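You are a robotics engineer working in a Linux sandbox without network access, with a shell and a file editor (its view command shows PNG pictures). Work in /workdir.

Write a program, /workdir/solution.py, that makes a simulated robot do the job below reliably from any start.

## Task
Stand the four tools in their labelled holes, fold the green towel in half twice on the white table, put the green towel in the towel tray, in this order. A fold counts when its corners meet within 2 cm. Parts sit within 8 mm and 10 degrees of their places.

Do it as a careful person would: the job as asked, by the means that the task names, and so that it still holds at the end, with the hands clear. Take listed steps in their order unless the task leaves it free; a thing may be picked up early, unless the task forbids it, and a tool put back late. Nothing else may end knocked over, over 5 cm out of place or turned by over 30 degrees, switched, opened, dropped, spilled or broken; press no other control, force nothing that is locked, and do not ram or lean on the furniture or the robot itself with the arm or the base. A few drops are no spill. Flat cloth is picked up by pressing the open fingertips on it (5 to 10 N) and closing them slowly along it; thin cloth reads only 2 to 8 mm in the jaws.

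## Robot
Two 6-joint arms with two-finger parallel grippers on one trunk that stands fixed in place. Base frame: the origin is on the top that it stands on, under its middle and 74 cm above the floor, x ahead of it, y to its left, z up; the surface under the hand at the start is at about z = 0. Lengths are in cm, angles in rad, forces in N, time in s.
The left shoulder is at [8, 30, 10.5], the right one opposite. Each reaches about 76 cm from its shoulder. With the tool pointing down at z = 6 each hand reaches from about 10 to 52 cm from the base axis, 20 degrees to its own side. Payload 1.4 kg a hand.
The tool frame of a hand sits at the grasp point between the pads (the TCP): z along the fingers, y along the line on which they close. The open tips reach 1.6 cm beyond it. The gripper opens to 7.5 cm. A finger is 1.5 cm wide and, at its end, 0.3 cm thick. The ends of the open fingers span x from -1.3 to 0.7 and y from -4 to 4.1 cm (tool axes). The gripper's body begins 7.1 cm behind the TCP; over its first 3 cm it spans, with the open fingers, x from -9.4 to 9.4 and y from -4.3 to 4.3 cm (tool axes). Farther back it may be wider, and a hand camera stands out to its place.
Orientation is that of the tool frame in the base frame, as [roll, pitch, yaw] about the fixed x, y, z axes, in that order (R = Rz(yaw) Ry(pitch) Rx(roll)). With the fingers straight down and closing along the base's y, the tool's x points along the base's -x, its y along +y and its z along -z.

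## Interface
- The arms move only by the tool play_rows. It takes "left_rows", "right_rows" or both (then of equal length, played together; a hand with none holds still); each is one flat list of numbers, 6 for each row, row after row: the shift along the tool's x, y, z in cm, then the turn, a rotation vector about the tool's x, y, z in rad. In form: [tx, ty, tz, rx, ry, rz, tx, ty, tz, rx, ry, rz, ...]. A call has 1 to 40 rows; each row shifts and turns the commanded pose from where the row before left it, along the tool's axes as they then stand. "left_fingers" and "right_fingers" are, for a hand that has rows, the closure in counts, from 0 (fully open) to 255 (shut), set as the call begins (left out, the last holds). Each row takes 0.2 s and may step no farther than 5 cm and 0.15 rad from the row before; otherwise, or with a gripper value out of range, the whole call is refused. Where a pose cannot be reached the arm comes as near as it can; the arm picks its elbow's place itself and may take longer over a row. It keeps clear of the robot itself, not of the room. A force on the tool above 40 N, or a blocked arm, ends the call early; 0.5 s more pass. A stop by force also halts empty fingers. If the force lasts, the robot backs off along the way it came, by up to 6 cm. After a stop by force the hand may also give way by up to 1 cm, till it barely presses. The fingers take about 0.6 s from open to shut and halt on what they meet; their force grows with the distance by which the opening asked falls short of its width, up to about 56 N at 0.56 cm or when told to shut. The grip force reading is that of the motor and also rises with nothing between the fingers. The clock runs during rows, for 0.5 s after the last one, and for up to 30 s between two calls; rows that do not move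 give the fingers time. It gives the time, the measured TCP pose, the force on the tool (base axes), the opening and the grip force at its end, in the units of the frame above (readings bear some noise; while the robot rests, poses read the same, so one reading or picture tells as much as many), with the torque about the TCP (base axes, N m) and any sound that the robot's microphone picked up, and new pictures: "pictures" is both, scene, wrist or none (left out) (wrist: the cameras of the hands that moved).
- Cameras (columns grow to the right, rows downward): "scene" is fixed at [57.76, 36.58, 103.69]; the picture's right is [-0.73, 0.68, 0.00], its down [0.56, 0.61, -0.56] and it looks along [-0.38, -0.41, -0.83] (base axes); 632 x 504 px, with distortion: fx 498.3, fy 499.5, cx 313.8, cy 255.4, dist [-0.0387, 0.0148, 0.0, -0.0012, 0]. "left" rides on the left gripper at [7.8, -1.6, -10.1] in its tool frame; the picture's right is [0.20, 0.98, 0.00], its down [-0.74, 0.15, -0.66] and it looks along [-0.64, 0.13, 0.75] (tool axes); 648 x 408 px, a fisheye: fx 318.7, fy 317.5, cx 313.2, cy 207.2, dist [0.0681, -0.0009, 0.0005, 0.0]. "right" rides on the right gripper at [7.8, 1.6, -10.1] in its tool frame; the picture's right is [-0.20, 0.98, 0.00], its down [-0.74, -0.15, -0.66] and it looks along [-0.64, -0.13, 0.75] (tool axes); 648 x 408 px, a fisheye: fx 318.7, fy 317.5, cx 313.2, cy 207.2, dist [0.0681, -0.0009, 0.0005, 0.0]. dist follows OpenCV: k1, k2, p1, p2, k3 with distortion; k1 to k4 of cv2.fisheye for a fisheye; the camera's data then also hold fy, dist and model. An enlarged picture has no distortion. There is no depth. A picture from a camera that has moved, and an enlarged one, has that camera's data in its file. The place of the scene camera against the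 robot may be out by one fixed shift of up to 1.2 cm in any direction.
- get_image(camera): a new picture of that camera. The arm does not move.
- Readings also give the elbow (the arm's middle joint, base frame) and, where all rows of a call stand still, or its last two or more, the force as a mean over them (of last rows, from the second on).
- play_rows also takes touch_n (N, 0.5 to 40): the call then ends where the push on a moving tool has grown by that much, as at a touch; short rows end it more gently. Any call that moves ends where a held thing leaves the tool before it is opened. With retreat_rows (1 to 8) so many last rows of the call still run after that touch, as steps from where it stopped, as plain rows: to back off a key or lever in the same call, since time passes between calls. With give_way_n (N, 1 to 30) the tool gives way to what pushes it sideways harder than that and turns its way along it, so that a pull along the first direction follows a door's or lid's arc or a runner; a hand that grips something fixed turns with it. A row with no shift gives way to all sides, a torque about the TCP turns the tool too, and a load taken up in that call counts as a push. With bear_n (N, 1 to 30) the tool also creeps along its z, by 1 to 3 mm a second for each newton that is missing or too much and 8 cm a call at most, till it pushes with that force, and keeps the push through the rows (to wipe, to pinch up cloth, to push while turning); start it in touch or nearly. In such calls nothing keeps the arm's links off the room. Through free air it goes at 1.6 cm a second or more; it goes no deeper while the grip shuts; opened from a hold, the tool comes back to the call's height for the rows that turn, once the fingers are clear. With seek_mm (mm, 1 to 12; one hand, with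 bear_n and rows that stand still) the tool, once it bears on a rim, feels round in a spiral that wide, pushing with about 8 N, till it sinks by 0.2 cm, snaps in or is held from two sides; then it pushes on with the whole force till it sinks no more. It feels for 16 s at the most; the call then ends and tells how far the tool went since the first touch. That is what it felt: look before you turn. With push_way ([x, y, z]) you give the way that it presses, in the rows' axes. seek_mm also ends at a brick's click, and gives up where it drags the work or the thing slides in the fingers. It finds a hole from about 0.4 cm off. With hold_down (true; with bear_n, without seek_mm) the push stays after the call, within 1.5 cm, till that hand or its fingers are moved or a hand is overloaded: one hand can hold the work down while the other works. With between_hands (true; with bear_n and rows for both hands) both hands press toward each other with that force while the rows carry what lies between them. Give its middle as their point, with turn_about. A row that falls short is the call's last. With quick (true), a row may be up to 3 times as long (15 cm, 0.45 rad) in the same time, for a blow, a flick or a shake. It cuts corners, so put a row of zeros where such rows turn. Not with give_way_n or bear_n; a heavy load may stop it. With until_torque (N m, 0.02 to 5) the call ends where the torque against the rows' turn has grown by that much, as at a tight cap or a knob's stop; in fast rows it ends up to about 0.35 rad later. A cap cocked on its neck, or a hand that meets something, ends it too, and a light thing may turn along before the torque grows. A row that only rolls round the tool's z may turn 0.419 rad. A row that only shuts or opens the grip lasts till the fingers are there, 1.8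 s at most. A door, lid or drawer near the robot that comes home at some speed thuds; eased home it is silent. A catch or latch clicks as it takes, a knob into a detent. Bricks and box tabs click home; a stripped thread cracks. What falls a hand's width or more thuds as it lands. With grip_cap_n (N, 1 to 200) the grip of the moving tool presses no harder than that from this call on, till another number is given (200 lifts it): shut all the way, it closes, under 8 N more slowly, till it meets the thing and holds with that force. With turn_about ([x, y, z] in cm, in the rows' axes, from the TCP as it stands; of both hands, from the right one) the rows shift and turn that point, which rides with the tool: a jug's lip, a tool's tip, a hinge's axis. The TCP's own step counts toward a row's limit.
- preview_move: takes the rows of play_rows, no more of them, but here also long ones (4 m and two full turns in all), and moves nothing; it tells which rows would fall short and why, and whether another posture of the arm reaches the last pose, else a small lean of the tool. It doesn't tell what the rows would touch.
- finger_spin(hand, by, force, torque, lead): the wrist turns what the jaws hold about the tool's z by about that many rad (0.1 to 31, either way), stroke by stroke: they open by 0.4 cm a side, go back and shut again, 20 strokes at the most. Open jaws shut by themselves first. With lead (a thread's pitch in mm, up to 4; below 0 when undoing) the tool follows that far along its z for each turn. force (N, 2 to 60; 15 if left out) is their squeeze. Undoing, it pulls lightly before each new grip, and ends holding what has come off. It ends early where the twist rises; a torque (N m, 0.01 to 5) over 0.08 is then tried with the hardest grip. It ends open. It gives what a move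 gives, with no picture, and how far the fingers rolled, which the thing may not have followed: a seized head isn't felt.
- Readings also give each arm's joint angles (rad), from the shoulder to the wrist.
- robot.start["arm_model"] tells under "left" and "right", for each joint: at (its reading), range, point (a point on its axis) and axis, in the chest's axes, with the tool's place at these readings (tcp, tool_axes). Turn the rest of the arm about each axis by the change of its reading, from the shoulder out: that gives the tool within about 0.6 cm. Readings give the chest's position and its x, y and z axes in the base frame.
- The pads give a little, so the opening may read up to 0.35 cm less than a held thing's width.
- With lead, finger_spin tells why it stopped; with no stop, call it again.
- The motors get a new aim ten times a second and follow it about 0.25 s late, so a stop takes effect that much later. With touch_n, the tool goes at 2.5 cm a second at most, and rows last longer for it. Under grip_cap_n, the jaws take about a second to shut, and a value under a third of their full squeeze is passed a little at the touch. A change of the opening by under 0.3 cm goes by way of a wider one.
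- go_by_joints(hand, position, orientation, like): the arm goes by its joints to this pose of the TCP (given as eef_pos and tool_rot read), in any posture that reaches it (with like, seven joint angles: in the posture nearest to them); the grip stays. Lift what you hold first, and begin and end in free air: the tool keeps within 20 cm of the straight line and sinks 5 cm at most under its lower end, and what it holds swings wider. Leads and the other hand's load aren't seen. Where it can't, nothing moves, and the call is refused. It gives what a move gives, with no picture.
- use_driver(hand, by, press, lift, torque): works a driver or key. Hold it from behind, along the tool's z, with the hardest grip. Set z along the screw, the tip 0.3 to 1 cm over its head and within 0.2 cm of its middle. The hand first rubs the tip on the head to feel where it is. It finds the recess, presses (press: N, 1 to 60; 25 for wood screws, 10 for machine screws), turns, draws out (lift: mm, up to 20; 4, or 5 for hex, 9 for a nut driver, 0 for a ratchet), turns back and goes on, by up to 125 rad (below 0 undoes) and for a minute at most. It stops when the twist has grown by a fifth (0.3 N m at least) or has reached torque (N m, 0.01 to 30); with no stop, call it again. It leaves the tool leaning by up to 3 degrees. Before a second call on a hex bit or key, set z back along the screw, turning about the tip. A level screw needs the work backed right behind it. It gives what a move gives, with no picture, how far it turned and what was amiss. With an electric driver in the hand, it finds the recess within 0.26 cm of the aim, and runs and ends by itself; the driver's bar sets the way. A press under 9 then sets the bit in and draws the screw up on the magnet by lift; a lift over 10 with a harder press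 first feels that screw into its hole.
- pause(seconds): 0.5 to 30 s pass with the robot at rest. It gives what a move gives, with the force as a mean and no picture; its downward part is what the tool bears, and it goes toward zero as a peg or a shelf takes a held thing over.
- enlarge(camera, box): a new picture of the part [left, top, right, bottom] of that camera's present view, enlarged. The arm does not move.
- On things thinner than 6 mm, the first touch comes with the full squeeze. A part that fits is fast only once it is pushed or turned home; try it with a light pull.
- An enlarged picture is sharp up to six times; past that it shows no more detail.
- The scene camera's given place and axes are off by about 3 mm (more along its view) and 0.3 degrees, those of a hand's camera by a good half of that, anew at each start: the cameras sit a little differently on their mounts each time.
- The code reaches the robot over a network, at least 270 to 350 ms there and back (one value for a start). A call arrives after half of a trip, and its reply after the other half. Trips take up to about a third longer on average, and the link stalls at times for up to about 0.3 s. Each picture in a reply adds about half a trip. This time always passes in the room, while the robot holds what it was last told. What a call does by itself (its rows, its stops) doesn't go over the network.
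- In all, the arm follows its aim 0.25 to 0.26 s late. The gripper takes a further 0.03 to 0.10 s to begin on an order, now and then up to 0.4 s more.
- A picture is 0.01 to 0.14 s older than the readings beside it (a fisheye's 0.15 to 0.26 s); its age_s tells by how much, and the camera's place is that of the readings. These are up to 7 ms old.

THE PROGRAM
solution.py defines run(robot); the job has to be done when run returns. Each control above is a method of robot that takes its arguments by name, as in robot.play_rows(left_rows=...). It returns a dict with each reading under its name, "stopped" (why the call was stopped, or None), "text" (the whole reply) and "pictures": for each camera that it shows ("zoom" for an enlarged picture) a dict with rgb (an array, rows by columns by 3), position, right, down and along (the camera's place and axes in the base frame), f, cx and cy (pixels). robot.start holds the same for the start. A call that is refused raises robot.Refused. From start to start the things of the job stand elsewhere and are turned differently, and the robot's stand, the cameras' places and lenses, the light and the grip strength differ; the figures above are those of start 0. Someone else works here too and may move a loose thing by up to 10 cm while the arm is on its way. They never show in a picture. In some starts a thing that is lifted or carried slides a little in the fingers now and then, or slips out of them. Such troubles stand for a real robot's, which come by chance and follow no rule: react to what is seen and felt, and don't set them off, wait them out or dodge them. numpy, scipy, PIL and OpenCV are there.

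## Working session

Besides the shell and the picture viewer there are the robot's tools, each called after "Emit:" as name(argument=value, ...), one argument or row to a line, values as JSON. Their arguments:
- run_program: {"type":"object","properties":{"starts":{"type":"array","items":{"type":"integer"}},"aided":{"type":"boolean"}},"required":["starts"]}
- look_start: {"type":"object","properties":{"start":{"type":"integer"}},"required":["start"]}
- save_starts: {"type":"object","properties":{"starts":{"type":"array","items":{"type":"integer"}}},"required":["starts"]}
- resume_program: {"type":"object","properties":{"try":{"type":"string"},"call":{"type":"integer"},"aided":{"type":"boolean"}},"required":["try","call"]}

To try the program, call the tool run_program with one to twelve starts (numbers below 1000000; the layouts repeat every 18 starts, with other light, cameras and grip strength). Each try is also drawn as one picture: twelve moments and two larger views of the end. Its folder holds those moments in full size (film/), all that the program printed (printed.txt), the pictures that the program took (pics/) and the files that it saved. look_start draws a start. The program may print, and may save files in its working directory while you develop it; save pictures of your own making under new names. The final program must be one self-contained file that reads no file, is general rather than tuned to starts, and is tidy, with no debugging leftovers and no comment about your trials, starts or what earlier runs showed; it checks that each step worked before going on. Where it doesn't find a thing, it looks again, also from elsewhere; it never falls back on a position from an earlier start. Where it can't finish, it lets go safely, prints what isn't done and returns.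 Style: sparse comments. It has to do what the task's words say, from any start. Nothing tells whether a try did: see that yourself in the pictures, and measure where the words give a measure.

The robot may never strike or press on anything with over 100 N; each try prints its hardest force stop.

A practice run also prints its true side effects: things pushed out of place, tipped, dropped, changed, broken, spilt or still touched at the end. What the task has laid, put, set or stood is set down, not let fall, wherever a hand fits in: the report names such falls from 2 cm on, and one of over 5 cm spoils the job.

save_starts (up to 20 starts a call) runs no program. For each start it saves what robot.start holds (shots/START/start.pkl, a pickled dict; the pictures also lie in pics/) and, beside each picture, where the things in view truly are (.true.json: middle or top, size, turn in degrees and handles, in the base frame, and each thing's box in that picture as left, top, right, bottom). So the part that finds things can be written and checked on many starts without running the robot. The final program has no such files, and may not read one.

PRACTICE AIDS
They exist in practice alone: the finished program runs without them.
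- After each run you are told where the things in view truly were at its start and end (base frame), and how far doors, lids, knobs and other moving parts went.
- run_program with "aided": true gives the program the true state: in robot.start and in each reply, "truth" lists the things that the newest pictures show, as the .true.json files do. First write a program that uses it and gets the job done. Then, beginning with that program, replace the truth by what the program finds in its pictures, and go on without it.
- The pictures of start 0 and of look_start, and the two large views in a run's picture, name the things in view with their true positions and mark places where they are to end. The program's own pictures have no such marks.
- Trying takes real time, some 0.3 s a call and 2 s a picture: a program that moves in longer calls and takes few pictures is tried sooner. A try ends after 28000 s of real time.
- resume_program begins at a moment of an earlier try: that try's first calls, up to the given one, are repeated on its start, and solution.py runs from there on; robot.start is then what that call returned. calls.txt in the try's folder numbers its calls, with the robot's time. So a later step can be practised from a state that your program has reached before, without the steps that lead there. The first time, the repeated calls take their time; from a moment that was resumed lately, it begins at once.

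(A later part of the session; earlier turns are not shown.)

```bash
cd /workdir && cat src/24_room.py src/30_rig.py src/55_tray.py src/60_cloth.py src/90_run.py
```

```text
FULL_OPENING = 7.5
TABLE_LOW, TABLE_HIGH = vec(-19, -63.5), vec(50, 35.5)
# Finger plate outline in the tool frame: x, z and thickness.
FINGER = np.array([[0.6, 1.6, 0.3], [-0.9, 1.6, 0.3], [-2.4, 0, 0.6], [-4.2, -2, 1.2], [-6.6, -4, 1.9],
                   [-9.5, -5.3, 2.4], [-9.5, -6.8, 2.4], [0.7, -6.8, 2.4], [0.7, -5.3, 2.4], [0.6, -0.5, 0.7]])
PALM = box_corners([-4.4, 0, -7.3], [5.1, 4.3, 1.1])


def finger_points(opening, side, plate=FINGER):
    x, z, thickness = plate.T
    return np.vstack([np.c_[x, side * (opening / 2 + outer * thickness), z] for outer in (0, 1)])


def hand_balls(arm, opening):
    """Centres and radii of balls that outline the hand, in the tool frame."""
    rim = np.vstack([np.linspace(a, b, 4)[1:] for a, b in zip(FINGER, np.roll(FINGER, 1, 0))])
    plate = np.vstack([rim, [[-1, -1, 0.9], [-1.5, -3, 1.6], [-3.5, -3.5, 1.8], [-2, -5, 2.3], [-5, -5, 2.3]]])
    palm = np.array([[x, y, -7.3] for x in np.linspace(-8.4, -0.4, 5) for y in np.linspace(-3.2, 3.2, 4)])
    camera = vec(8.6, 1.7 * arm.sign[0], -10.7)
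    parts = [(finger_points(opening, 1, plate), 0), (finger_points(opening, -1, plate), 0), (palm, 1.1),
             (np.linspace([-4.4, 0, -10], [-4.4, 0, -17], 3), 3.5), (np.linspace([-1, 0, -11.8], camera, 6), 0.6),
             (camera[None], 1.9)]
    return np.vstack([p for p, _ in parts]), np.concatenate([np.full(len(p), r) for p, r in parts])


def link_balls(arm, joints):
    shoulder, elbow, pitch, wrist = arm.chain(joints)
    motor = wrist + 5.8 * turn(UP * joints[0]) @ turn([0, sum(joints[1:4]), 0]) @ UP
    centres = np.vstack([np.linspace(shoulder, elbow, 6), np.linspace(elbow, pitch, 6)[1:], wrist, motor])
    return centres, vec(4.5, 4, 4, 4, 4, 5.5, 5.5, 5, 4, 4, 4.3, 3.8, 4.5)


def all_balls(arm, pose):
    hand, links = hand_balls(arm, arm.opening), link_balls(arm, arm.inverse(pose))
    return np.vstack([pose.to_world(hand[0]), links[0]]), np.r_[hand[1], links[1]]


def from_segment(points, a, b):
    along = np.clip((points - a) @ (b - a) / max((b - a) @ (b - a), 1e-9), 0, 1)
    return np.linalg.norm(points - a - along[..., None] * (b - a), axis=-1)


def rod(a, b, radius):
    return lambda points: from_segment(points, np.asarray(a, float), np.asarray(b, float)) - radius


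def block(pose, corners):
    middle, half = corners.mean(0), np.ptp(corners, axis=0) / 2

    def distance(points):
        out = abs(pose.to_local(points) - middle) - half
        return np.linalg.norm(np.maximum(out, 0), axis=-1) + np.minimum(out.max(-1), 0)
    return distance


def walls(points):
    return (points[..., :2] - TABLE_LOW).min(-1) + 0.5


def on_table(points, margin=0.0):
    return np.all((points[..., :2] > TABLE_LOW + margin) & (points[..., :2] < TABLE_HIGH - margin), -1)


class Space:
    """The room that an arm, with what it holds, has among the obstacles."""

    def __init__(self, arm, obstacles=(), opening=FULL_OPENING, load=None):
        self.arm = arm
        self.obstacles = [walls, rod([0, 0, 0], [0, 0, 90], 3.0), rod([0, 0, 0], [0, 0, 5], 5.0), *obstacles]
        self.centres, self.radii = hand_balls(arm, opening)
        self.bulky = self.centres[:, 2] < -3
        if load is not None:
            self.centres, self.radii = np.vstack([self.centres, load[0]]), np.r_[self.radii, load[1]]
            self.bulky = np.r_[self.bulky, np.zeros(len(load[1]), bool)]

    def room(self, pose):
        arm = self.arm
        if arm.margin(pose) < 0:
            return -9.0
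        hand, joints = pose.to_world(self.centres), arm.inverse(pose)
        links, radii = link_balls(arm, joints)
        points = np.vstack([hand, links])
        outside = np.min([obstacle(points) for obstacle in self.obstacles], 0) - np.r_[self.radii, radii]
        own = np.minimum(rod(arm.base, arm.base + 10 * UP, 5.0)(hand), rod(*arm.chain(joints)[:2], 5.3)(hand))
        return float(min(outside.min(), 2 * (own - self.radii).min(), (hand[:, 2] - self.radii)[self.bulky].min()))

    def route(self, goal, wanted=2.0):
        """Up, across by the joints and down again, no higher or wider than needed."""
        arm, best = self.arm, (-9.0, None)
        if goal is None or arm.margin(goal) < 0:
            raise Failed(f"out of the {arm.name} hand's reach")
        start = arm.forward(np.clip(arm.joints, arm.low + 0.002, arm.high - 0.002))
        ends = [(end, max(self.room(end), 0.3)) for end in (start, goal)]

        def spare(pose):
            needs = [room + 0.15 * norm((pose.pos - end.pos)[:2]) for end, room in ends]
            return self.room(pose) - min(wanted, *needs)

        def column(end):
            poses = [end] + [arm.eased(end.raised(height)) for height in range(3, 22, 3)]
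            return list(takewhile(lambda pose: pose is end or pose is not None and spare(pose) > -0.3, poses))

        rise, fall = column(start), column(goal)
        for up, down, out in sorted(product(range(len(rise)), range(len(fall)), (0, 2, 4, -2)), key=norm):
            middle = (arm.inverse(rise[up]) + arm.inverse(fall[down])) / 2
            via = arm.forward(middle + 0.1 * out * vec(0, 1, -1, 0, 0, 0))
            if spare(via) < best[0]:
                continue
            across = arm.sweep(rise[up], via)[1:] + arm.sweep(via, fall[down])[1:-1]
            least = min(map(spare, across))
            if least > best[0] + 0.1:
                best = least, rise[1:up + 1] + across + fall[down::-1]
            if least > -0.1:
                break
        note("route", up, down, out, best[0]) if best[0] < -0.1 else 0
        if best[1] is None or min(map(self.room, best[1][1:-1]), default=1) < min(0.1, self.room(start)):
            raise Failed(f"no clear way for the {arm.name} hand")
        return best[1]


class Arm(Kinematics):
    def __init__(self, name, start):
        super().__init__(start["arm_model"][name])
        self.name = name
        self.read(start)

    def read(self, reply):
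        if self.name + "_eef_pos" not in reply:
            return
        rot = Rotation.from_euler("xyz", reply[self.name + "_tool_rot"]).as_matrix()
        self.pose = Pose(reply[self.name + "_eef_pos"], rot)
        self.joints = self.from_reading(reply[self.name + "_joint angles"])
        self.force = np.array(reply.get(self.name + "_mean force", reply[self.name + "_ft_force"]), float)
        self.torque = np.array(reply[self.name + "_torque"], float)
        self.opening = reply[self.name + "_gripper_width"]


class Rig:
    """The robot, with moves given as poses in the base frame."""

    def __init__(self, robot):
        self.robot = robot
        self.left, self.right = Arm("left", robot.start), Arm("right", robot.start)
        self.arms = (self.left, self.right)
        self.scene = View(robot.start["pictures"]["scene"])

    def call(self, control, **arguments):
        reply = getattr(self.robot, control)(**arguments)
        for arm in self.arms:
            arm.read(reply)
        return reply

    def move(self, paths, step=3.0, swing=0.13, jaws=None, rest=0, **options):
        """Plays one list of poses for each moving arm, at most step cm and swing rad a row."""
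        poses = {arm: [arm.pose] for arm in paths}
        for goals in zip(*paths.values()):
            legs = [(poses[arm], poses[arm][-1], goal) for arm, goal in zip(paths, goals)]
            count = int(max(max(norm(b.pos - a.pos) / step, a.angle_to(b) / swing) for _, a, b in legs)) + 1
            for track, a, b in legs:
                track.extend(a.toward(b, (i + 1) / count) for i in range(count))
        rows = {arm: [[*a.to_local(b.pos), *rotvec(a.rot.T @ b.rot)] for a, b in zip(track, track[1:])]
                + [[0.0] * 6] * rest for arm, track in poses.items()}
        for first in range(0, len(next(iter(rows.values()))), 40):
            for arm in paths:
                options[arm.name + "_rows"] = np.round(rows[arm][first:first + 40], 5).ravel().tolist()
                if jaws is not None:
                    opening = jaws[arm] if isinstance(jaws, dict) else jaws
                    options[arm.name + "_fingers"] = int(round(255 * (1 - opening / FULL_OPENING)))
            reply = self.call("play_rows", **options)
            if reply["stopped"]:
                break
        return reply

    def go(self, arm, *poses, **options):
        return self.move({arm: poses}, **options)

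    def settle(self, goals, within=0.08):
        """Takes up the lag of the soft joints."""
        for _ in range(3):
            if max(norm(arm.pose.pos - goal.pos) for arm, goal in goals.items()) > within:
                self.move({arm: [goal] for arm, goal in goals.items()})

    def travel(self, space, goal, **options):
        for _ in range(2):
            reply = self.go(space.arm, *space.route(goal), **options)
            if reply["stopped"]:
                raise Failed(reply["stopped"].split(";")[0])
            if norm(space.arm.pose.pos - goal.pos) < 1.5:
                return
        raise Failed(f"the {space.arm.name} hand did not arrive")

    def hides(self, arm, pose, points):
        """The share of the points that the arm would hide from the scene camera."""
        centres, radii = all_balls(arm, pose)
        return np.mean([(from_segment(centres, point, self.scene.pos) - radii).min() < 1.5 for point in points])

    def stand_aside(self, arm, points, obstacles=(), always=False):
        """Folds the arm up over its base if that shows the scene camera more of the points."""
        space = Space(arm, obstacles, arm.opening)
        folded = [Pose(arm.base + 15 * heading(yaw) + 18 * UP, pointing(yaw, 0.33)) for yaw in np.linspace(-2, 2, 21)]
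        poses = [arm.pose] * (not always) + [pose for pose in folded if space.room(pose) > 2
                                             and not (always and abs(pose.pos[1]) < abs(arm.base[1]) - 1)]
        goal = min(poses, key=lambda pose: self.hides(arm, pose, points) + 0.0003 * norm(pose.pos - arm.pose.pos),
                   default=arm.pose)
        if norm(goal.pos - arm.pose.pos) > 1.5:
            self.travel(space, goal, step=4.0)

    def hand_view(self, arm):
        view = View(self.call("get_image", camera=arm.name)["pictures"][arm.name])
        view.blind = grown(hand_outline(view, arm), 5)
        return view

    def scene_view(self):
        return self.from_scene(self.call("get_image", camera="scene")["pictures"]["scene"])

    def zoom(self, points):
        """An enlarged scene picture that holds these points."""
        pixels = np.clip(self.scene.project(points), 0, self.scene.size - 1)
        box = [*np.floor(pixels.min(0)), *np.ceil(pixels.max(0))]
        return self.from_scene(self.call("enlarge", camera="scene", box=[int(v) for v in box])["pictures"]["zoom"])

    def from_scene(self, picture):
        view = View(picture)
        view.pos, view.rot = self.scene.pos, self.scene.rot
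        hidden = np.zeros(view.blind.shape, np.uint8)
        for arm in self.arms:
            hidden |= grown(hand_outline(view, arm), view.scale(arm.pose.pos))
            for centre, radius in zip(*all_balls(arm, arm.pose)):
                pixel = np.clip(view.project(centre), -9000, 9000).astype(int)
                cv2.circle(hidden, pixel.tolist(), int((radius + 1) * view.scale(centre)), 1, -1)
        view.blind = hidden > 0
        return view

    def calibrate_scene(self):
        """Corrects the scene camera's place by the arms' drilled base plates."""
        view = self.scene_view()
        sightings = [(arm.base, plate_pixel(view, arm.base)) for arm in self.arms]
        pos, rot = view.pos, view.rot

        def errors(x):
            view.pos, view.rot = pos + 0.7 * x[:3], turn(0.004 * x[3:]) @ rot
            return np.concatenate([x] + [(view.project(base) - seen) / 0.4 for base, seen in sightings
                                         if seen is not None])
        errors(least_squares(errors, np.zeros(6)).x)
        note("scene shift", view.pos - pos, [s is not None for _, s in sightings])
        self.scene = view


def hand_outline(view, arm):
    parts = [finger_points(arm.opening, 1), finger_points(arm.opening, -1), PALM]
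    return np.any([view.covered_by(arm.pose.to_world(part)) for part in parts], 0)


def plate_pixel(view, base):
    def band(image):
        image = image.astype(np.float32)
        return cv2.GaussianBlur(image, (0, 0), 1.5) - cv2.GaussianBlur(image, (0, 0), 4)

    area, slack = Map(base - [8, 14.5, 0], base + [8, 14.5, 0], 0.1), 30
    x, y = np.moveaxis(abs(area.xy - base[:2]), -1, 0)
    light = (x > 3.5) | (y > 10) | (np.hypot(x - 2, abs(y - 7) - 2) < 0.3)
    pattern = (band(light) * (y > 4.3))[slack:-slack, slack:-slack]
    inside = shrunk(area.picture(view, image=np.ones(view.rgb.shape[:2], np.uint8)), 8)
    seen = np.clip(band(np.log(area.picture(view).mean(2) + 10)), -0.2, 0.2) * inside
    _, score, _, (column, row) = cv2.minMaxLoc(cv2.matchTemplate(seen, pattern, cv2.TM_CCORR) / (pattern ** 2).sum())
    return view.project(base + vec(row - slack, column - slack, 0) * area.cell) if score > 0.15 else None


# Tray frame: on the table under its middle, x along its length.
TRAY_HALF, TRAY_HEIGHT, TRAY_FLOOR = vec(13.0, 10.7), 2.5, 0.4
TRAY = box_corners([0, 0, TRAY_HEIGHT / 2], at(TRAY_HALF, TRAY_HEIGHT / 2))
QUADRANTS = np.array([[1, 1, 0], [-1, 1, 0], [-1, -1, 0], [1, -1, 0]])


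def tray_contrast(view, shade, middles, yaw, gap):
    """How much darker it is inside the tray's outline than outside, for each place of its middle."""
    corners = (QUADRANTS * at(TRAY_HALF, 0)) @ turn(UP * yaw).T
    sides = []
    for a, b in zip(corners, np.roll(corners, 1, 0)):
        edge, outward = middles[:, None] + np.linspace(a, b, 14)[2:-2], unit(a + b)
        edge[..., 2] = TRAY_HEIGHT * ((view.pos - edge) @ outward < 0)
        steps = sample(shade, view.project(edge + gap * outward)) - sample(shade, view.project(edge - gap * outward))
        sides.append(np.nan_to_num(np.tanh(steps / 0.8) * view.shows(view.project(edge), 8)).mean(1))
    return np.mean(sides, 0)


def find_tray(view):
    shade = np.log(cv2.GaussianBlur(view.rgb.mean(2).astype(np.float32), (0, 0), 0.7) + 6)
    shade[view.blind | grown(colour_mask(view, "green"), 2)] = np.nan
    middles, yaws = Map(TABLE_LOW + 9, TABLE_HIGH - 6, 1.2).points(), np.arange(0, np.pi, 0.08)
    for gap in (1.0, 0.5, 0.3):
        scores = np.array([tray_contrast(view, shade, middles, yaw, gap) for yaw in yaws])
        turned, placed = np.unravel_index(np.argmax(scores), scores.shape)
        middle, yaw = middles[placed], yaws[turned]
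        middles, yaws = Map(middle - gap, middle + gap, gap / 5).points(), yaw + gap * np.linspace(-0.08, 0.08, 9)
    return Pose(middle, turn(UP * wrap(yaw, np.pi))) if scores.max() > 0.38 else None


TOWEL_SHORT, TOWEL_LONG = 28.0, 38.5
TOWEL_DIAGONAL, TOWEL_AREA = np.hypot(TOWEL_SHORT, TOWEL_LONG), TOWEL_SHORT * TOWEL_LONG
TABLE = Map(TABLE_LOW, TABLE_HIGH + [3, 0], 0.2)


def green_in(view):
    return (grown(colour_mask(view, "green"), 3) & colour_mask(view, "green", 0.8)).astype(np.float32)


class Corner:
    def __init__(self, pos, inward, angle):
        self.pos, self.inward, self.angle = pos, inward, angle

    def inset(self, distance):
        return self.pos + distance * self.inward


class Edge:
    """The straight line between two corners of the outline, from the left one to the right one."""

    def __init__(self, shape, ends):
        self.right, self.left = sorted(ends, key=lambda corner: corner.pos[1])
        self.middle, self.length = (self.left.pos + self.right.pos) / 2, norm(self.right.pos - self.left.pos)
        self.along = unit(self.right.pos - self.left.pos)
        self.inward = np.cross(UP, self.along) * np.sign(np.cross(UP, self.along) @ (self.left.inward + self.right.inward))
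        self.line = np.linspace(self.left.pos, self.right.pos, 40)
        self.free, self.follows_cloth = shape.depth(self.line) < 1.6, shape.depth(self.line).min() > -2.5
        self.square = [corner for corner, side in ((self.left, 1), (self.right, -1)) if abs(corner.angle - 1.6) < 0.35
                       and corner.inward @ unit(side * self.along + self.inward) > np.cos(0.25)]
        self.clean = len(self.square) == 2 and self.free.all() and abs(self.length - TOWEL_LONG) < 1.6

    def frames(self, shape):
        """The frames at its left and its right corner; x runs along the edge, y into the cloth."""
        for corner, along in ((self.left, self.along), (self.right, -self.along)):
            frame = Pose(corner.pos, np.c_[along, self.inward, UP])
            beside, before = (frame.to_local(shape.rim_from(frame.to_world(np.linspace([1, 1, 0], [2.5, 2.5, 0], 5)), -way))
                              for way in (along, self.inward))
            yield frame.moved(np.median(beside[:, 0]) * along + np.median(before[:, 1]) * self.inward)


class Shape:
    """The towel's outline on the table."""

    def __init__(self, view, mask):
        self.view, self.mask = view, mask
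        inside, outside = (np.maximum(ndimage.distance_transform_edt(part) - 0.5, 0) for part in (mask, ~mask))
        self.depths = ndimage.gaussian_filter((inside - outside) * TABLE.cell, 0.8)
        self.area = mask.sum() * TABLE.cell ** 2
        self.middle = at(TABLE.xy[mask].mean(0), 0)
        rim = ndimage.gaussian_filter1d(TABLE.low + outline(mask)[:, ::-1] * TABLE.cell, 1.0, axis=0, mode="wrap")
        run = np.r_[0, np.cumsum(np.linalg.norm(np.diff(rim, axis=0), axis=1))]
        steps = np.arange(0, run[-1], 0.2)
        self.rim = np.c_[np.interp(steps, run, rim[:, 0]), np.interp(steps, run, rim[:, 1]), 0 * steps]

    def corners(self, widest=2.4):
        """The outline's outward bends, each with the angle between its sides."""
        before, after = (unit(np.roll(self.rim, steps, 0) - self.rim) for steps in (18, -18))
        angles = np.arccos(np.clip((before * after).sum(1), -1, 1))
        sharpest = np.flatnonzero((angles == ndimage.minimum_filter1d(angles, 25, mode="wrap")) & (angles < widest))
        found = [Corner(self.rim[i], unit(before[i] + after[i]), angles[i]) for i in sharpest]
        return [corner for corner in found if self.depth(corner.inset(0.7)) > 0]

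    def depth(self, points):
        """How far inside the outline the points are."""
        cells = TABLE.cells(points)
        return ndimage.map_coordinates(self.depths, cells.reshape(-1, 2).T, order=1, mode="nearest").reshape(cells.shape[:-1])

    def edges(self):
        return [Edge(self, ends) for ends in combinations(self.corners(), 2)]

    def rim_from(self, starts, way):
        """Where the outline is crossed on the way out from these points."""
        tracks = starts[:, None] + np.arange(0, 45, 0.05)[:, None] * way
        return tracks[np.arange(len(starts)), np.argmin(self.depth(tracks) > 0, 1)]

    def side(self, starts, way):
        """A point of the straight side that is met on the way out from these points, and its outward direction."""
        dx, dy, x, y = cv2.fitLine(self.rim_from(starts, way)[:, :2].astype(np.float32), cv2.DIST_L1, 0, 0.01, 0.01).ravel()
        return vec(x, y, 0), vec(dy, -dx, 0) * np.sign(vec(dy, -dx, 0) @ way)

    def end(self, inside, way, across):
        """The frame at the corner of a strip that lies toward way and across; x runs along the end, y into the strip."""
        point, way = self.side(inside + np.linspace(-3, 3, 15)[:, None] * across, way)
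        beside, across = self.side(point - np.linspace(1.5, 8, 15)[:, None] * way, across)
        point, way = self.side(beside - np.linspace(1.5, 12, 15)[:, None] * across, way)
        corner = np.linalg.lstsq([way, across], [point @ way, beside @ across], rcond=None)[0]
        return Pose(corner, np.c_[unit(across @ way * way - across), -way, UP])

    def seam(self, edge):
        """How plainly a dark line follows the edge where it crosses the cloth."""
        band = np.linspace(edge.left.pos, edge.right.pos, 300)[:, None] + np.linspace(-2, 2, 61)[:, None] * edge.inward
        shade = np.log(sample(self.view.rgb[..., 1].astype(np.float32), self.view.project(band)) + 8)
        groove = ndimage.gaussian_filter(shade, (4, 4)) - ndimage.gaussian_filter(shade, (4, 1))
        inside = self.depth(band) > 1.0
        return float((groove * inside).max(1)[inside[:, 30]].mean()) if inside[:, 30].any() else 0.0

    def offset_in(self, view, point, level, slack=4.0):
        """How far off the outline around the point appears in a hand's picture, or None if it looks different."""
        near = Map(point - 5 - slack, point + 5 + slack, 0.1)
        margin = int(slack / near.cell)
        known = near.picture(view, level, (~view.blind).astype(np.float32))
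        seen = (2 * near.picture(view, level, green_in(view)) - 1) * known
        expected = 2 * sample(self.mask.astype(np.float32), TABLE.cells(near.xy)[..., ::-1]) - 1
        weight = np.exp(-((near.xy - point[:2]) ** 2).sum(-1) / 18).astype(np.float32)
        inner = np.s_[margin:-margin, margin:-margin]
        match = cv2.matchTemplate(seen, (expected * weight)[inner], cv2.TM_CCORR)
        match /= cv2.matchTemplate(known, weight[inner], cv2.TM_CCORR) + 1
        shifts = (np.moveaxis(np.indices(match.shape), 0, -1) - margin) * near.cell
        best = np.unravel_index(np.argmax(match - 0.003 * (shifts ** 2).sum(-1)), match.shape)
        note("match", shifts[best], match[best])
        return at(shifts[best], 0) if match[best] > 0.68 and abs(shifts[best]).max() < slack - 0.15 else None


class Oblong:
    """The rectangle around an outline, with its axes nearest to those of the base."""

    def __init__(self, shape):
        middle, _, degrees = cv2.minAreaRect(shape.rim[:, :2].astype(np.float32))
        self.shape, self.pose = shape, Pose(at(middle, 0), turn(UP * wrap(np.radians(degrees), np.pi / 2)))
        self.ahead, self.leftward, _ = self.pose.rot.T
        self.size = np.ptp(self.pose.to_local(shape.rim), axis=0)
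        self.fill = shape.area / self.size[:2].prod()


def lowest_ray(view):
    """The ray to the lowest point of the hanging towel, scaled to reach out one cm on the level."""
    found = blobs(green_in(view) > 0.5, 400)
    if not found:
        raise Failed("the lifted towel is not to be seen")
    rays = view.rays(pixels_of(np.any([blob for blob in found if blob.sum() > 0.1 * found[0].sum()], 0)))
    ray = rays[rays[:, 2] < rays[:, 2].min() + 0.006].mean(0)
    return ray / norm(ray[:2])


def find_towel(view):
    found = blobs(closed(TABLE.picture(view, 0.2, green_in(view)) > 0.5, 1), 40 / TABLE.cell ** 2)
    return Shape(view, ndimage.binary_fill_holes(found[0])) if found else None



def get_ready(rig):
    rig.move({arm: [arm.eased(arm.pose.raised(height)) for height in (3, 6)] for arm in rig.arms})
    for arm in rig.arms:
        rig.stand_aside(arm, [arm.base + [x, y, 0] for x in (-3, 3) for y in (-9, -6, 6, 9)])
    rig.calibrate_scene()


def run(robot):
    rig = Rig(robot)
    tools, towel = ToolJob(rig), TowelJob(rig)
    try:
        get_ready(rig)
        tools.run()
        note("TOOLS DONE", tools.undone(), [truth_of(tool) for tool in TOOLS])
        if not tools.undone():
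            towel.run(tools.obstacles())
    except (Failed, robot.Refused) as problem:
        print("Giving up:", problem)
    for remark in tools.undone() + towel.undone():
        print("Not done:", remark)
```

```bash
cd /workdir && cat build.py dev/e26.py dev/e29.py dev/ed.py; grep -n "def spread" -A25 dev/src_056/70_hands.py; grep -n "def lay_over" -A25 dev/src_056/*.py; grep -n "def fold_once" -A45 dev/src_056/80_towel.py; grep -n "def release" -A14 dev/src_056/70_hands.py
```

```text
import glob,sys,re
# build.py final | build.py dev [experiment file]
src=''.join(open(f).read() for f in sorted(glob.glob('/workdir/src/*.py')))
if sys.argv[1]=='final':
    src=''.join(l for l in src.splitlines(True) if not re.match(r'\s*note\(',l) and not l.rstrip().endswith('#DEV'))
    src=src.rstrip()+'\n'
else:
    src+=open('/workdir/dev/log.py').read()
    if len(sys.argv)>2: src+='\n'+open(sys.argv[2]).read()
    src+='''
_run = run
def run(robot):
    global ROBOT
    ROBOT = Logged(robot); t = _tm.time()
    import contextlib
    with open('notes.txt', 'w', buffering=1) as f, contextlib.redirect_stdout(f):
        try: pick_variant(); _run(ROBOT)
        except Stop: print('STOPPED')
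        finally: print('END', *spread4(), 'real time %.0f cpu %.0f' % (_tm.time() - t, _tm.process_time()))
    print(spread4()[-1])
'''
compile(src,'solution.py','exec')
open('/workdir/solution.py','w').write(src)
MAX_HUNTS = 3; MAX_REAL = 1300; VERBOSE = True
VARIANTS = {k: dict(side2=7.5) for k in range(0, 18, 2)}
VERBOSE = 2
def resume_job(robot):
    rig = dev_setup(robot); job = TowelJob(rig); job.hands.fixtures = RACK_DEV; job.look_for_tray(rig.scene)
    return job
def pic(rig, arm, what, half=9):
    t = tip_of(arm)
    rig.zoom(box_corners(at(t, t[2] / 2), [half, half, t[2] / 2 + 2])); rig.hand_view(arm)
    note(what, t, arm.opening, arm.force, Cs())
def leaning(point, yaw, lean, jaws):
    """lower fingertip at point; positive lean tips the fingers to the left of yaw"""
    rot = turn(lean * heading(yaw)) @ pointing(yaw)
    return Pose(point - rot @ vec(0, -np.sign(lean) * (jaws / 2 + 0.3) * (jaws > 0), 1.6), rot)
def side_pose(point, psi, tau, plate, jaws):
    rot = turn(tau * np.cross(heading(psi), UP)) @ pointing(psi + plate * np.pi / 2)
    return Pose(point - rot @ vec(0, -np.sign(rot[2, 1]) * (jaws / 2 + 0.3) * (jaws > 0), 1.6), rot)
def drag(job, arm, p, yaw, shift, jaws=7.4):
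    H, rig = job.hands, job.rig
    pin = Pinch(p, yaw, jaws, p); H.yaws[arm] = pin.yaw; H.leans[arm] = 0
    rig.travel(Space(arm, H.around(arm)), reaching(arm, p + 5 * UP, yaw), jaws=jaws, rest=1)
    eased = H.press({arm: pin}, {arm: 0.0})
    rig.go(arm, arm.pose.moved(shift), step=0.6, bear_n=5)
    H.ease_off(eased); H.carry({arm: [tip_of(arm) + 5 * UP]}); note('dragged', Cs())
def next_variant():
    import fcntl
    with open('/workdir/dev/queue.txt', 'r+') as f:
        fcntl.flock(f, fcntl.LOCK_EX); lines = f.read().strip().split('\n'); f.seek(0); f.truncate(); f.write('\n'.join(lines[1:]))
    P.update(eval('dict(%s)' % lines[0])); print('VARIANT', P)
def run(robot):
    next_variant()
    job = resume_job(robot); job.stage = P.get('stage', 2)
    while job.stage < P.get('until', 5):
        if not job.steps[job.stage](job.survey()): break
        job.stage += 1
    if job.stage < 5: job.survey()
def sub(f,*pairs):
    p='/workdir/src/'+f; s=open(p).read()
    for a,b in zip(pairs[::2],pairs[1::2]):
        assert s.count(a)==1,(s.count(a),a)
        s=s.replace(a,b)
    open(p,'w').write(s)
def setdef(f,name,new):
    """replace a function or method by name"""
    import re
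    p='/workdir/src/'+f; L=open(p).read().split('\n')
    idx=[i for i,l in enumerate(L) if re.match(r'\s*(def|class) '+name+r'\b',l)]; assert len(idx)==1,(name,idx)
    i=idx[0]; ind=len(L[i])-len(L[i].lstrip()); j=i+1
    while j<len(L) and (not L[j].strip() or len(L[j])-len(L[j].lstrip())>ind): j+=1
    while not L[j-1].strip(): j-=1
    if not new.strip():
        while not L[i-1].strip() and i>0: i-=1
    L[i:j]=new.strip('\n').split('\n') if new.strip() else []
    open(p,'w').write('\n'.join(L))
187:    def spread(self, pinches, offsets):
188-        """Lets go by undoing the pinch, since cloth that is merely dropped keeps the ridge."""
189-        eased = self.press(pinches, offsets)
190-        dev_look(self, pinches, "pressed")  #DEV
191-        self.holding = set()
192-        self.stay(pinches, rest=3, bear_n=PINCH_PRESS_N, jaws={arm: pinch.jaws - 0.2 for arm, pinch in pinches.items()})
193-        dev_look(self, pinches, "spread")  #DEV
194-        self.ease_off(eased)
195-        self.carry({arm: [tip_of(arm) + 5 * UP] for arm in pinches}, rest=1)
196-        dev_look(self, pinches, "lifted")  #DEV
197-
198-    def level_fingers(self, arms):
199-        """Leans each pressing hand until its torque shows that both fingertips bear."""
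200-        leans = dict.fromkeys(arms, 0.0)
201-        for _ in range(9):
202-            goals = {}
203-            for arm in arms:
204-                ridge = heading(self.yaws[arm])
205-                torque = arm.torque - np.cross(tip_of(arm) - arm.pose.pos, arm.force) / 100
206-                share = 200 * (torque @ ridge) / (arm.opening * max(arm.force[2], 4))
207-                if abs(share) > 0.5 and not 0 < abs(leans[arm]) < 0.012:
208-                    leans[arm] = np.sign(share) * (abs(leans[arm]) / (2 if share * leans[arm] < 0 else 1) or 0.035)
209-                    goals[arm] = arm.pose.turned(turn(leans[arm] * ridge), tip_of(arm))
210-                    self.leans[arm] += leans[arm]
211-            if not goals:
212-                return
dev/src_056/80_towel.py:127:    def lay_over(self, shape, pinches, way):
dev/src_056/80_towel.py-128-        """Draws the raised half along way over the lying one, keeping an eye on its corners, and lets go."""
dev/src_056/80_towel.py-129-        hands, offsets = self.hands, dict.fromkeys(pinches, 0.0)
dev/src_056/80_towel.py-130-        for back, height in ((8, 7), (4, 3.5), (0, 2.4)):
dev/src_056/80_towel.py-131-            hands.carry({arm: [pinch.point + offsets[arm] - back * way + (hands.levels[arm] + height) * UP]
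dev/src_056/80_towel.py-132-                         for arm, pinch in pinches.items()}, step=2.0 if back else 0.8, rest=1)
dev/src_056/80_towel.py-133-            if back:
dev/src_056/80_towel.py-134-                offsets = {arm: hands.offset(arm, shape, pinch.corner, offsets[arm]) for arm, pinch in pinches.items()}
dev/src_056/80_towel.py-135-            note("over", back, Cs())
dev/src_056/80_towel.py-136-        hands.spread(pinches, offsets)
dev/src_056/80_towel.py-137-
dev/src_056/80_towel.py-138-    def far_edge(self, shape, shift=0.0):
dev/src_056/80_towel.py-139-        """The long edge on the far side that is best to grip. Of two flaps, the upper one shows its edge throughout."""
dev/src_056/80_towel.py-140-        edges = [edge for edge in shape.edges(TOWEL_LONG, 4.5) if edge.inward[0] < -0.5
dev/src_056/80_towel.py-141-                 and (edge.left in edge.square and edge.free[:6].all() or edge.right in edge.square and edge.free[-6:].all())]
dev/src_056/80_towel.py-142-        note("flaps", [(e.left.pos[:2], e.right.pos[:2], len(e.square), round(shape.seam(e), 4), round(unit(shape.view.pos - e.middle) @ e.inward, 2)) for e in edges])
dev/src_056/80_towel.py-143-        edges.sort(reverse=True, key=lambda edge: 2.0 * edge.clean + 1.0 * edge.free.all() + shape.seam(edge)
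dev/src_056/80_towel.py-144-                   + 0.01 * unit(shape.view.pos - edge.middle) @ edge.inward)
dev/src_056/80_towel.py-145-        return next((edge for edge in edges if self.along_edge(edge, shift)), None)
dev/src_056/80_towel.py-146-
dev/src_056/80_towel.py-147-    def fold_once(self, shape):
dev/src_056/80_towel.py-148-        """Hangs the towel by its far edge, lays its lower half down and brings the upper half forward onto that."""
dev/src_056/80_towel.py-149-        hands, left, right, shift = self.hands, self.left, self.right, 0.3 * self.hands.misses
dev/src_056/80_towel.py-150-        held = shape.area > 0.46 * TOWEL_AREA and self.far_edge(shape, shift)
dev/src_056/80_towel.py-151-        if not held:
dev/src_056/80_towel.py-152-            return False
147:    def fold_once(self, shape):
148-        """Hangs the towel by its far edge, lays its lower half down and brings the upper half forward onto that."""
149-        hands, left, right, shift = self.hands, self.left, self.right, 0.3 * self.hands.misses
150-        held = shape.area > 0.46 * TOWEL_AREA and self.far_edge(shape, shift)
151-        if not held:
152-            return False
153-        pinches = self.along_edge(held, shift)
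154-        spots = hands.pinch(shape, pinches)
155-        along, end = heading(-1.52), vec(23, -2, 11.5)
156-        ends = {left: end, right: end + (norm(spots[left] - spots[right]) + 0.6) * along}
157-        hands.draw_in(ends, {left: bearing(along), right: bearing(-along)})
158-        shape = self.close_up(np.array([at(end + x * AHEAD, 0) for end in ends.values() for x in (4, 22)]))
159-        show(shape)  #DEV
160-        edge = self.far_edge(shape)
161-        if not (held.clean and edge and edge.clean and edge.free.all()):
162-            hands.carry({arm: [at(end + 5 * AHEAD, 5), at(end + 10 * AHEAD, 2.4)] for arm, end in ends.items()})
163-            hands.spread({arm: Pinch(at(end + 10 * AHEAD, 0), hands.yaws[arm], pinches[arm].jaws, None)
164-                          for arm, end in ends.items()}, dict.fromkeys(ends, 0.0))
165-            raise Failed("the towel's corners do not lie flat yet")
166-        swing = turn(UP * (bearing(edge.along) - bearing(held.along)))
167-        pinches = self.along_edge(edge)
168-        for arm, before, corner in ((left, held.left, edge.left), (right, held.right, edge.right)):
169-            pinches[arm].point = corner.pos + swing @ (spots[arm] - before.pos) - 0.2 * edge.inward
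170-        self.lay_over(shape, pinches, -edge.inward)
171-        return True
172-
173-    def fold_twice(self, shape):
174-        """Takes the strip by the very edge of its left end and turns that over onto the right end."""
175-        hands, right, strip = self.hands, self.right, Oblong(shape)
176-        note("strip?", strip.size, strip.fill, cdiff())
177-        if not (strip.fill > 0.88 and abs(strip.size[1] - TOWEL_LONG - 1) < 2 and abs(strip.size[0] - 15) < 2):
178-            return False
179-        near, far = (shape.end(strip.pose.pos, side * strip.leftward, -strip.ahead) for side in (1, -1))
180-        jaws = P.get("jaws2", 2.6)
181-        pinch = Pinch(near.to_world([P.get("side2", 6.2), jaws / 2 - 0.4, 0]), bearing(near.rot[:, 0]), jaws, near.to_world([2, 1, 0]))
182-        if not hands.stance(right, pinch):
183-            return False
184-        spot = hands.pinch(shape, {right: pinch}, 0.25)[right]
185-        dev_look(hands, [right], "bit")  #DEV
186-        start, way = at(tip_of(right), 0), -far.rot[:, 1]
187-        goal = far.to_world([near.to_local(spot)[0], P.get("short2", 0.3), 0])
188-        hands.yaws[right] = bearing(far.rot[:, 0])
189-        arc = [(0.03, 3, 0), (0.25, 10, 0), (0.5, P.get("high2", 13.5), 0.1), (0.75, 10, 0.5), (0.88, 5, 0.8)]
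190-        hands.swing(right, [(start + part * (goal - start) + height * UP, lean) for part, height, lean in arc], rest=1)
191-        goal += hands.offset(right, shape, far.to_world([2, 0, 0]), start - spot)
192-        note("over", goal, Cs())
264:    def release(self, jaws=4.5):
265-        arms, self.holding = [arm for arm in self.rig.arms if arm in self.holding], set()
266-        if arms:
267-            self.stay(arms, jaws=jaws, rest=2)
268-            self.carry({arm: [tip_of(arm) + 6 * UP] for arm in arms})
269-
270-    def let_go(self):
271-        """Lowers whatever is still held onto the table, opens and lifts the hands."""
272-        held = [arm for arm in self.rig.arms if arm in self.holding and arm.opening >= EMPTY and tip_of(arm)[2] > 3]
273-        self.holding = set()
274-        with suppress(Failed):
275-            spots = {arm: at(np.clip(tip_of(arm), [26, -30, 0], [32, -8, 0]), 2) for arm in held}
276-            if held:
277-                self.carry({arm: [at(spot, tip_of(arm)[2]), spot] for arm, spot in spots.items()})
278-        with suppress(Failed):
```

```bash
cd /workdir && cat dev/log.py
```

```text
import pickle as _pk, time as _tm, os as _os, traceback as _tb
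np.set_printoptions(precision=2, suppress=True, linewidth=200)
TRUTH = {}
class Logged:
    def __init__(self, robot):
        self._r = robot; self.start = robot.start; self.Refused = robot.Refused; self.n = 0
        self.f = open('log.pkl', 'wb'); self._put('start', {}, robot.start); self.clock = 0
    def _put(self, name, kw, r):
        for t in r.get('truth') or []: TRUTH[t['name']] = t
        self.clock = r.get('clock', getattr(self, 'clock', 0))
        rr = dict(r)
        rr['pictures'] = {c: {**p, 'rgb': cv2.imencode('.png', p['rgb'], [cv2.IMWRITE_PNG_COMPRESSION, 1])[1]} for c, p in (r.get('pictures') or {}).items()}
        _pk.dump((self.n, name, kw, rr), self.f); self.f.flush()
    def __getattr__(self, name):
        def f(**kw):
            self.n += 1
            r = getattr(self._r, name)(**kw)
            self._put(name, kw, r)
            short = [l for l in r['text'].split('\n') if 'out of reach' in l or 'sound' in l or 'left the' in l]
            if (r['stopped'] and 'touch_n' not in kw) or short: print('   !', self.n, r['stopped'], short)
            return r
        return f
def note(*a):
    print('[%d %.0fs]' % (ROBOT.n, ROBOT.clock), *[round(float(x), 3) if isinstance(x, (float, np.floating)) else x for x in a])
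def towel_truth():
    t = TRUTH.get('green towel')
    return (t['own_corners'], t['lies_open'], t['top_z']) if t else None
def truth_of(tool):
    for k, t in TRUTH.items():
        if tool.name in k: return t['centre'], t['tilt'], t['foot_top_z'][0]
def dev_setup(robot):
    if 'scene' not in robot.start['pictures']: robot.start['pictures'] = robot.get_image(camera='scene')['pictures']
    rig = Rig(robot)
    if robot.start['clock'] < 1: rig.move({a: [a.eased(a.pose.raised(h)) for h in (3, 6)] for a in rig.arms})
    for a in rig.arms:
        if a.opening > 1.5: rig.stand_aside(a, [a.base + [x, y, 0] for x in (-3, 3) for y in (-9, -6, 6, 9)])
    rig.calibrate_scene()
    return rig
RACK_DEV = [rod([15.5, y, 0], [15.5, y, h], r) for y, h, r in ((-53.2, 10.5, 1.8), (-48.4, 8.5, 1.3), (-43.8, 7, 1), (-39.3, 12.6, 1.2))] + [block(Pose([15.5, -46.45, 0], np.eye(3)), RACK_SOLIDS[1][0])]

def show(s):
    cs = s.corners(); note(round(s.area), [(np.round(c.pos[:2], 1).tolist(), round(np.degrees(c.angle))) for c in cs], towel_truth()); return cs
def dev_hands(rig):
    H = Hands(rig); H.obstacles = RACK_DEV
    for a in rig.arms: H.yaws[a] = a.joints[0] - a.joints[5]
    return H
VERBOSE = False
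def cdiff():
    if not towel_truth(): return ['']
    c = np.array(towel_truth()[0]); return c[1] - c[0], c[2] - c[3], c[3] - c[0], 'max %.1f %.1f' % (cdist(c[:, :2], c[:, :2]).max(), cdist(c, c).max())
COLLECT = False; EXACT = [False]; STOP_AT = None; MAX_HUNTS = 99
class Stop(BaseException): pass
def dev_pics(rig, arms, what):
    if COLLECT and EXACT[0]:
        for a in arms: rig.hand_view(a)
        note('pics', what, [tip_of(a) for a in arms], towel_truth())
        if what == 'shut': EXACT[0] = False
def dev_hover(H, pinches, way, d):
    EXACT[0] = True
    if not COLLECT: return
    for a, p in pinches.items():
        for s in (-1, 1):
            try:
                H.rig.travel(Space(a, H.around(a), 4.5), reaching(a, p.point + s * d * way + 3.5 * UP, p.yaw), jaws=p.jaws, rest=1); H.rig.hand_view(a); note('pics hover', a.name, s)
            except Failed as e: print('hover', e)
def dev_stage(job):
    note('==', job.steps[job.stage].__name__, job.tries)
    if job.stage == STOP_AT or job.tries[0] > MAX_HUNTS or _tm.time() - T0 > MAX_REAL: raise Stop()
def tail(extra=''):
    print(' ' * 1700); print(extra, towel_truth(), cdiff()[-1] if towel_truth() else '')
P = {}
def spread4():
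    if not towel_truth(): return ['']
    c = np.array(towel_truth()[0]); return 'rel', (c - c.mean(0)).round(1).tolist(), 'max %.1f %.1f' % (cdist(c[:, :2], c[:, :2]).max(), cdist(c, c).max())
_note = note
def note(*a):
    import io, contextlib
    b = io.StringIO()
    with contextlib.redirect_stdout(b): _note(*a)
    import re
    print(re.sub(r'(\d\.\d{3})\d+', r'\1', b.getvalue().replace('np.float64', '').replace('array', '').rstrip()))
def C(): return np.array(towel_truth()[0])
def Cs(): return C().round(1).tolist() if towel_truth() else ''
T0 = _tm.time(); MAX_REAL = 2400
def dev_look(H, arms, what):
    if VERBOSE:
        for a in arms: H.rig.hand_view(a)
        if VERBOSE > 1: H.rig.zoom(box_corners(at(TRUTH['green towel']['centre'], 2), [12, 13, 2]))
    note(what, [tip_of(a).round(1).tolist() for a in arms], Cs())
TRAYS = [(28.4,19.9),(28.8,22.7),(31,21.3),(28.2,20.7),(30,16.4),(32.7,21.3),(32.5,20.6),(27.2,21.5),(33,21.9),(33.7,18.7),(31.5,18.1),(27.2,22),(29.1,18.9),(27.1,22.9),(32.7,19.7),(26.6,19.6),(33.5,18.3),(27.1,19.1)]
VARIANTS = {}
def pick_variant():
    if 'tray' in TRUTH:
        P.update(VARIANTS.get(int(np.argmin(cdist([TRUTH['tray']['top'][:2]], TRAYS))), {})); print('VARIANT', P)
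```

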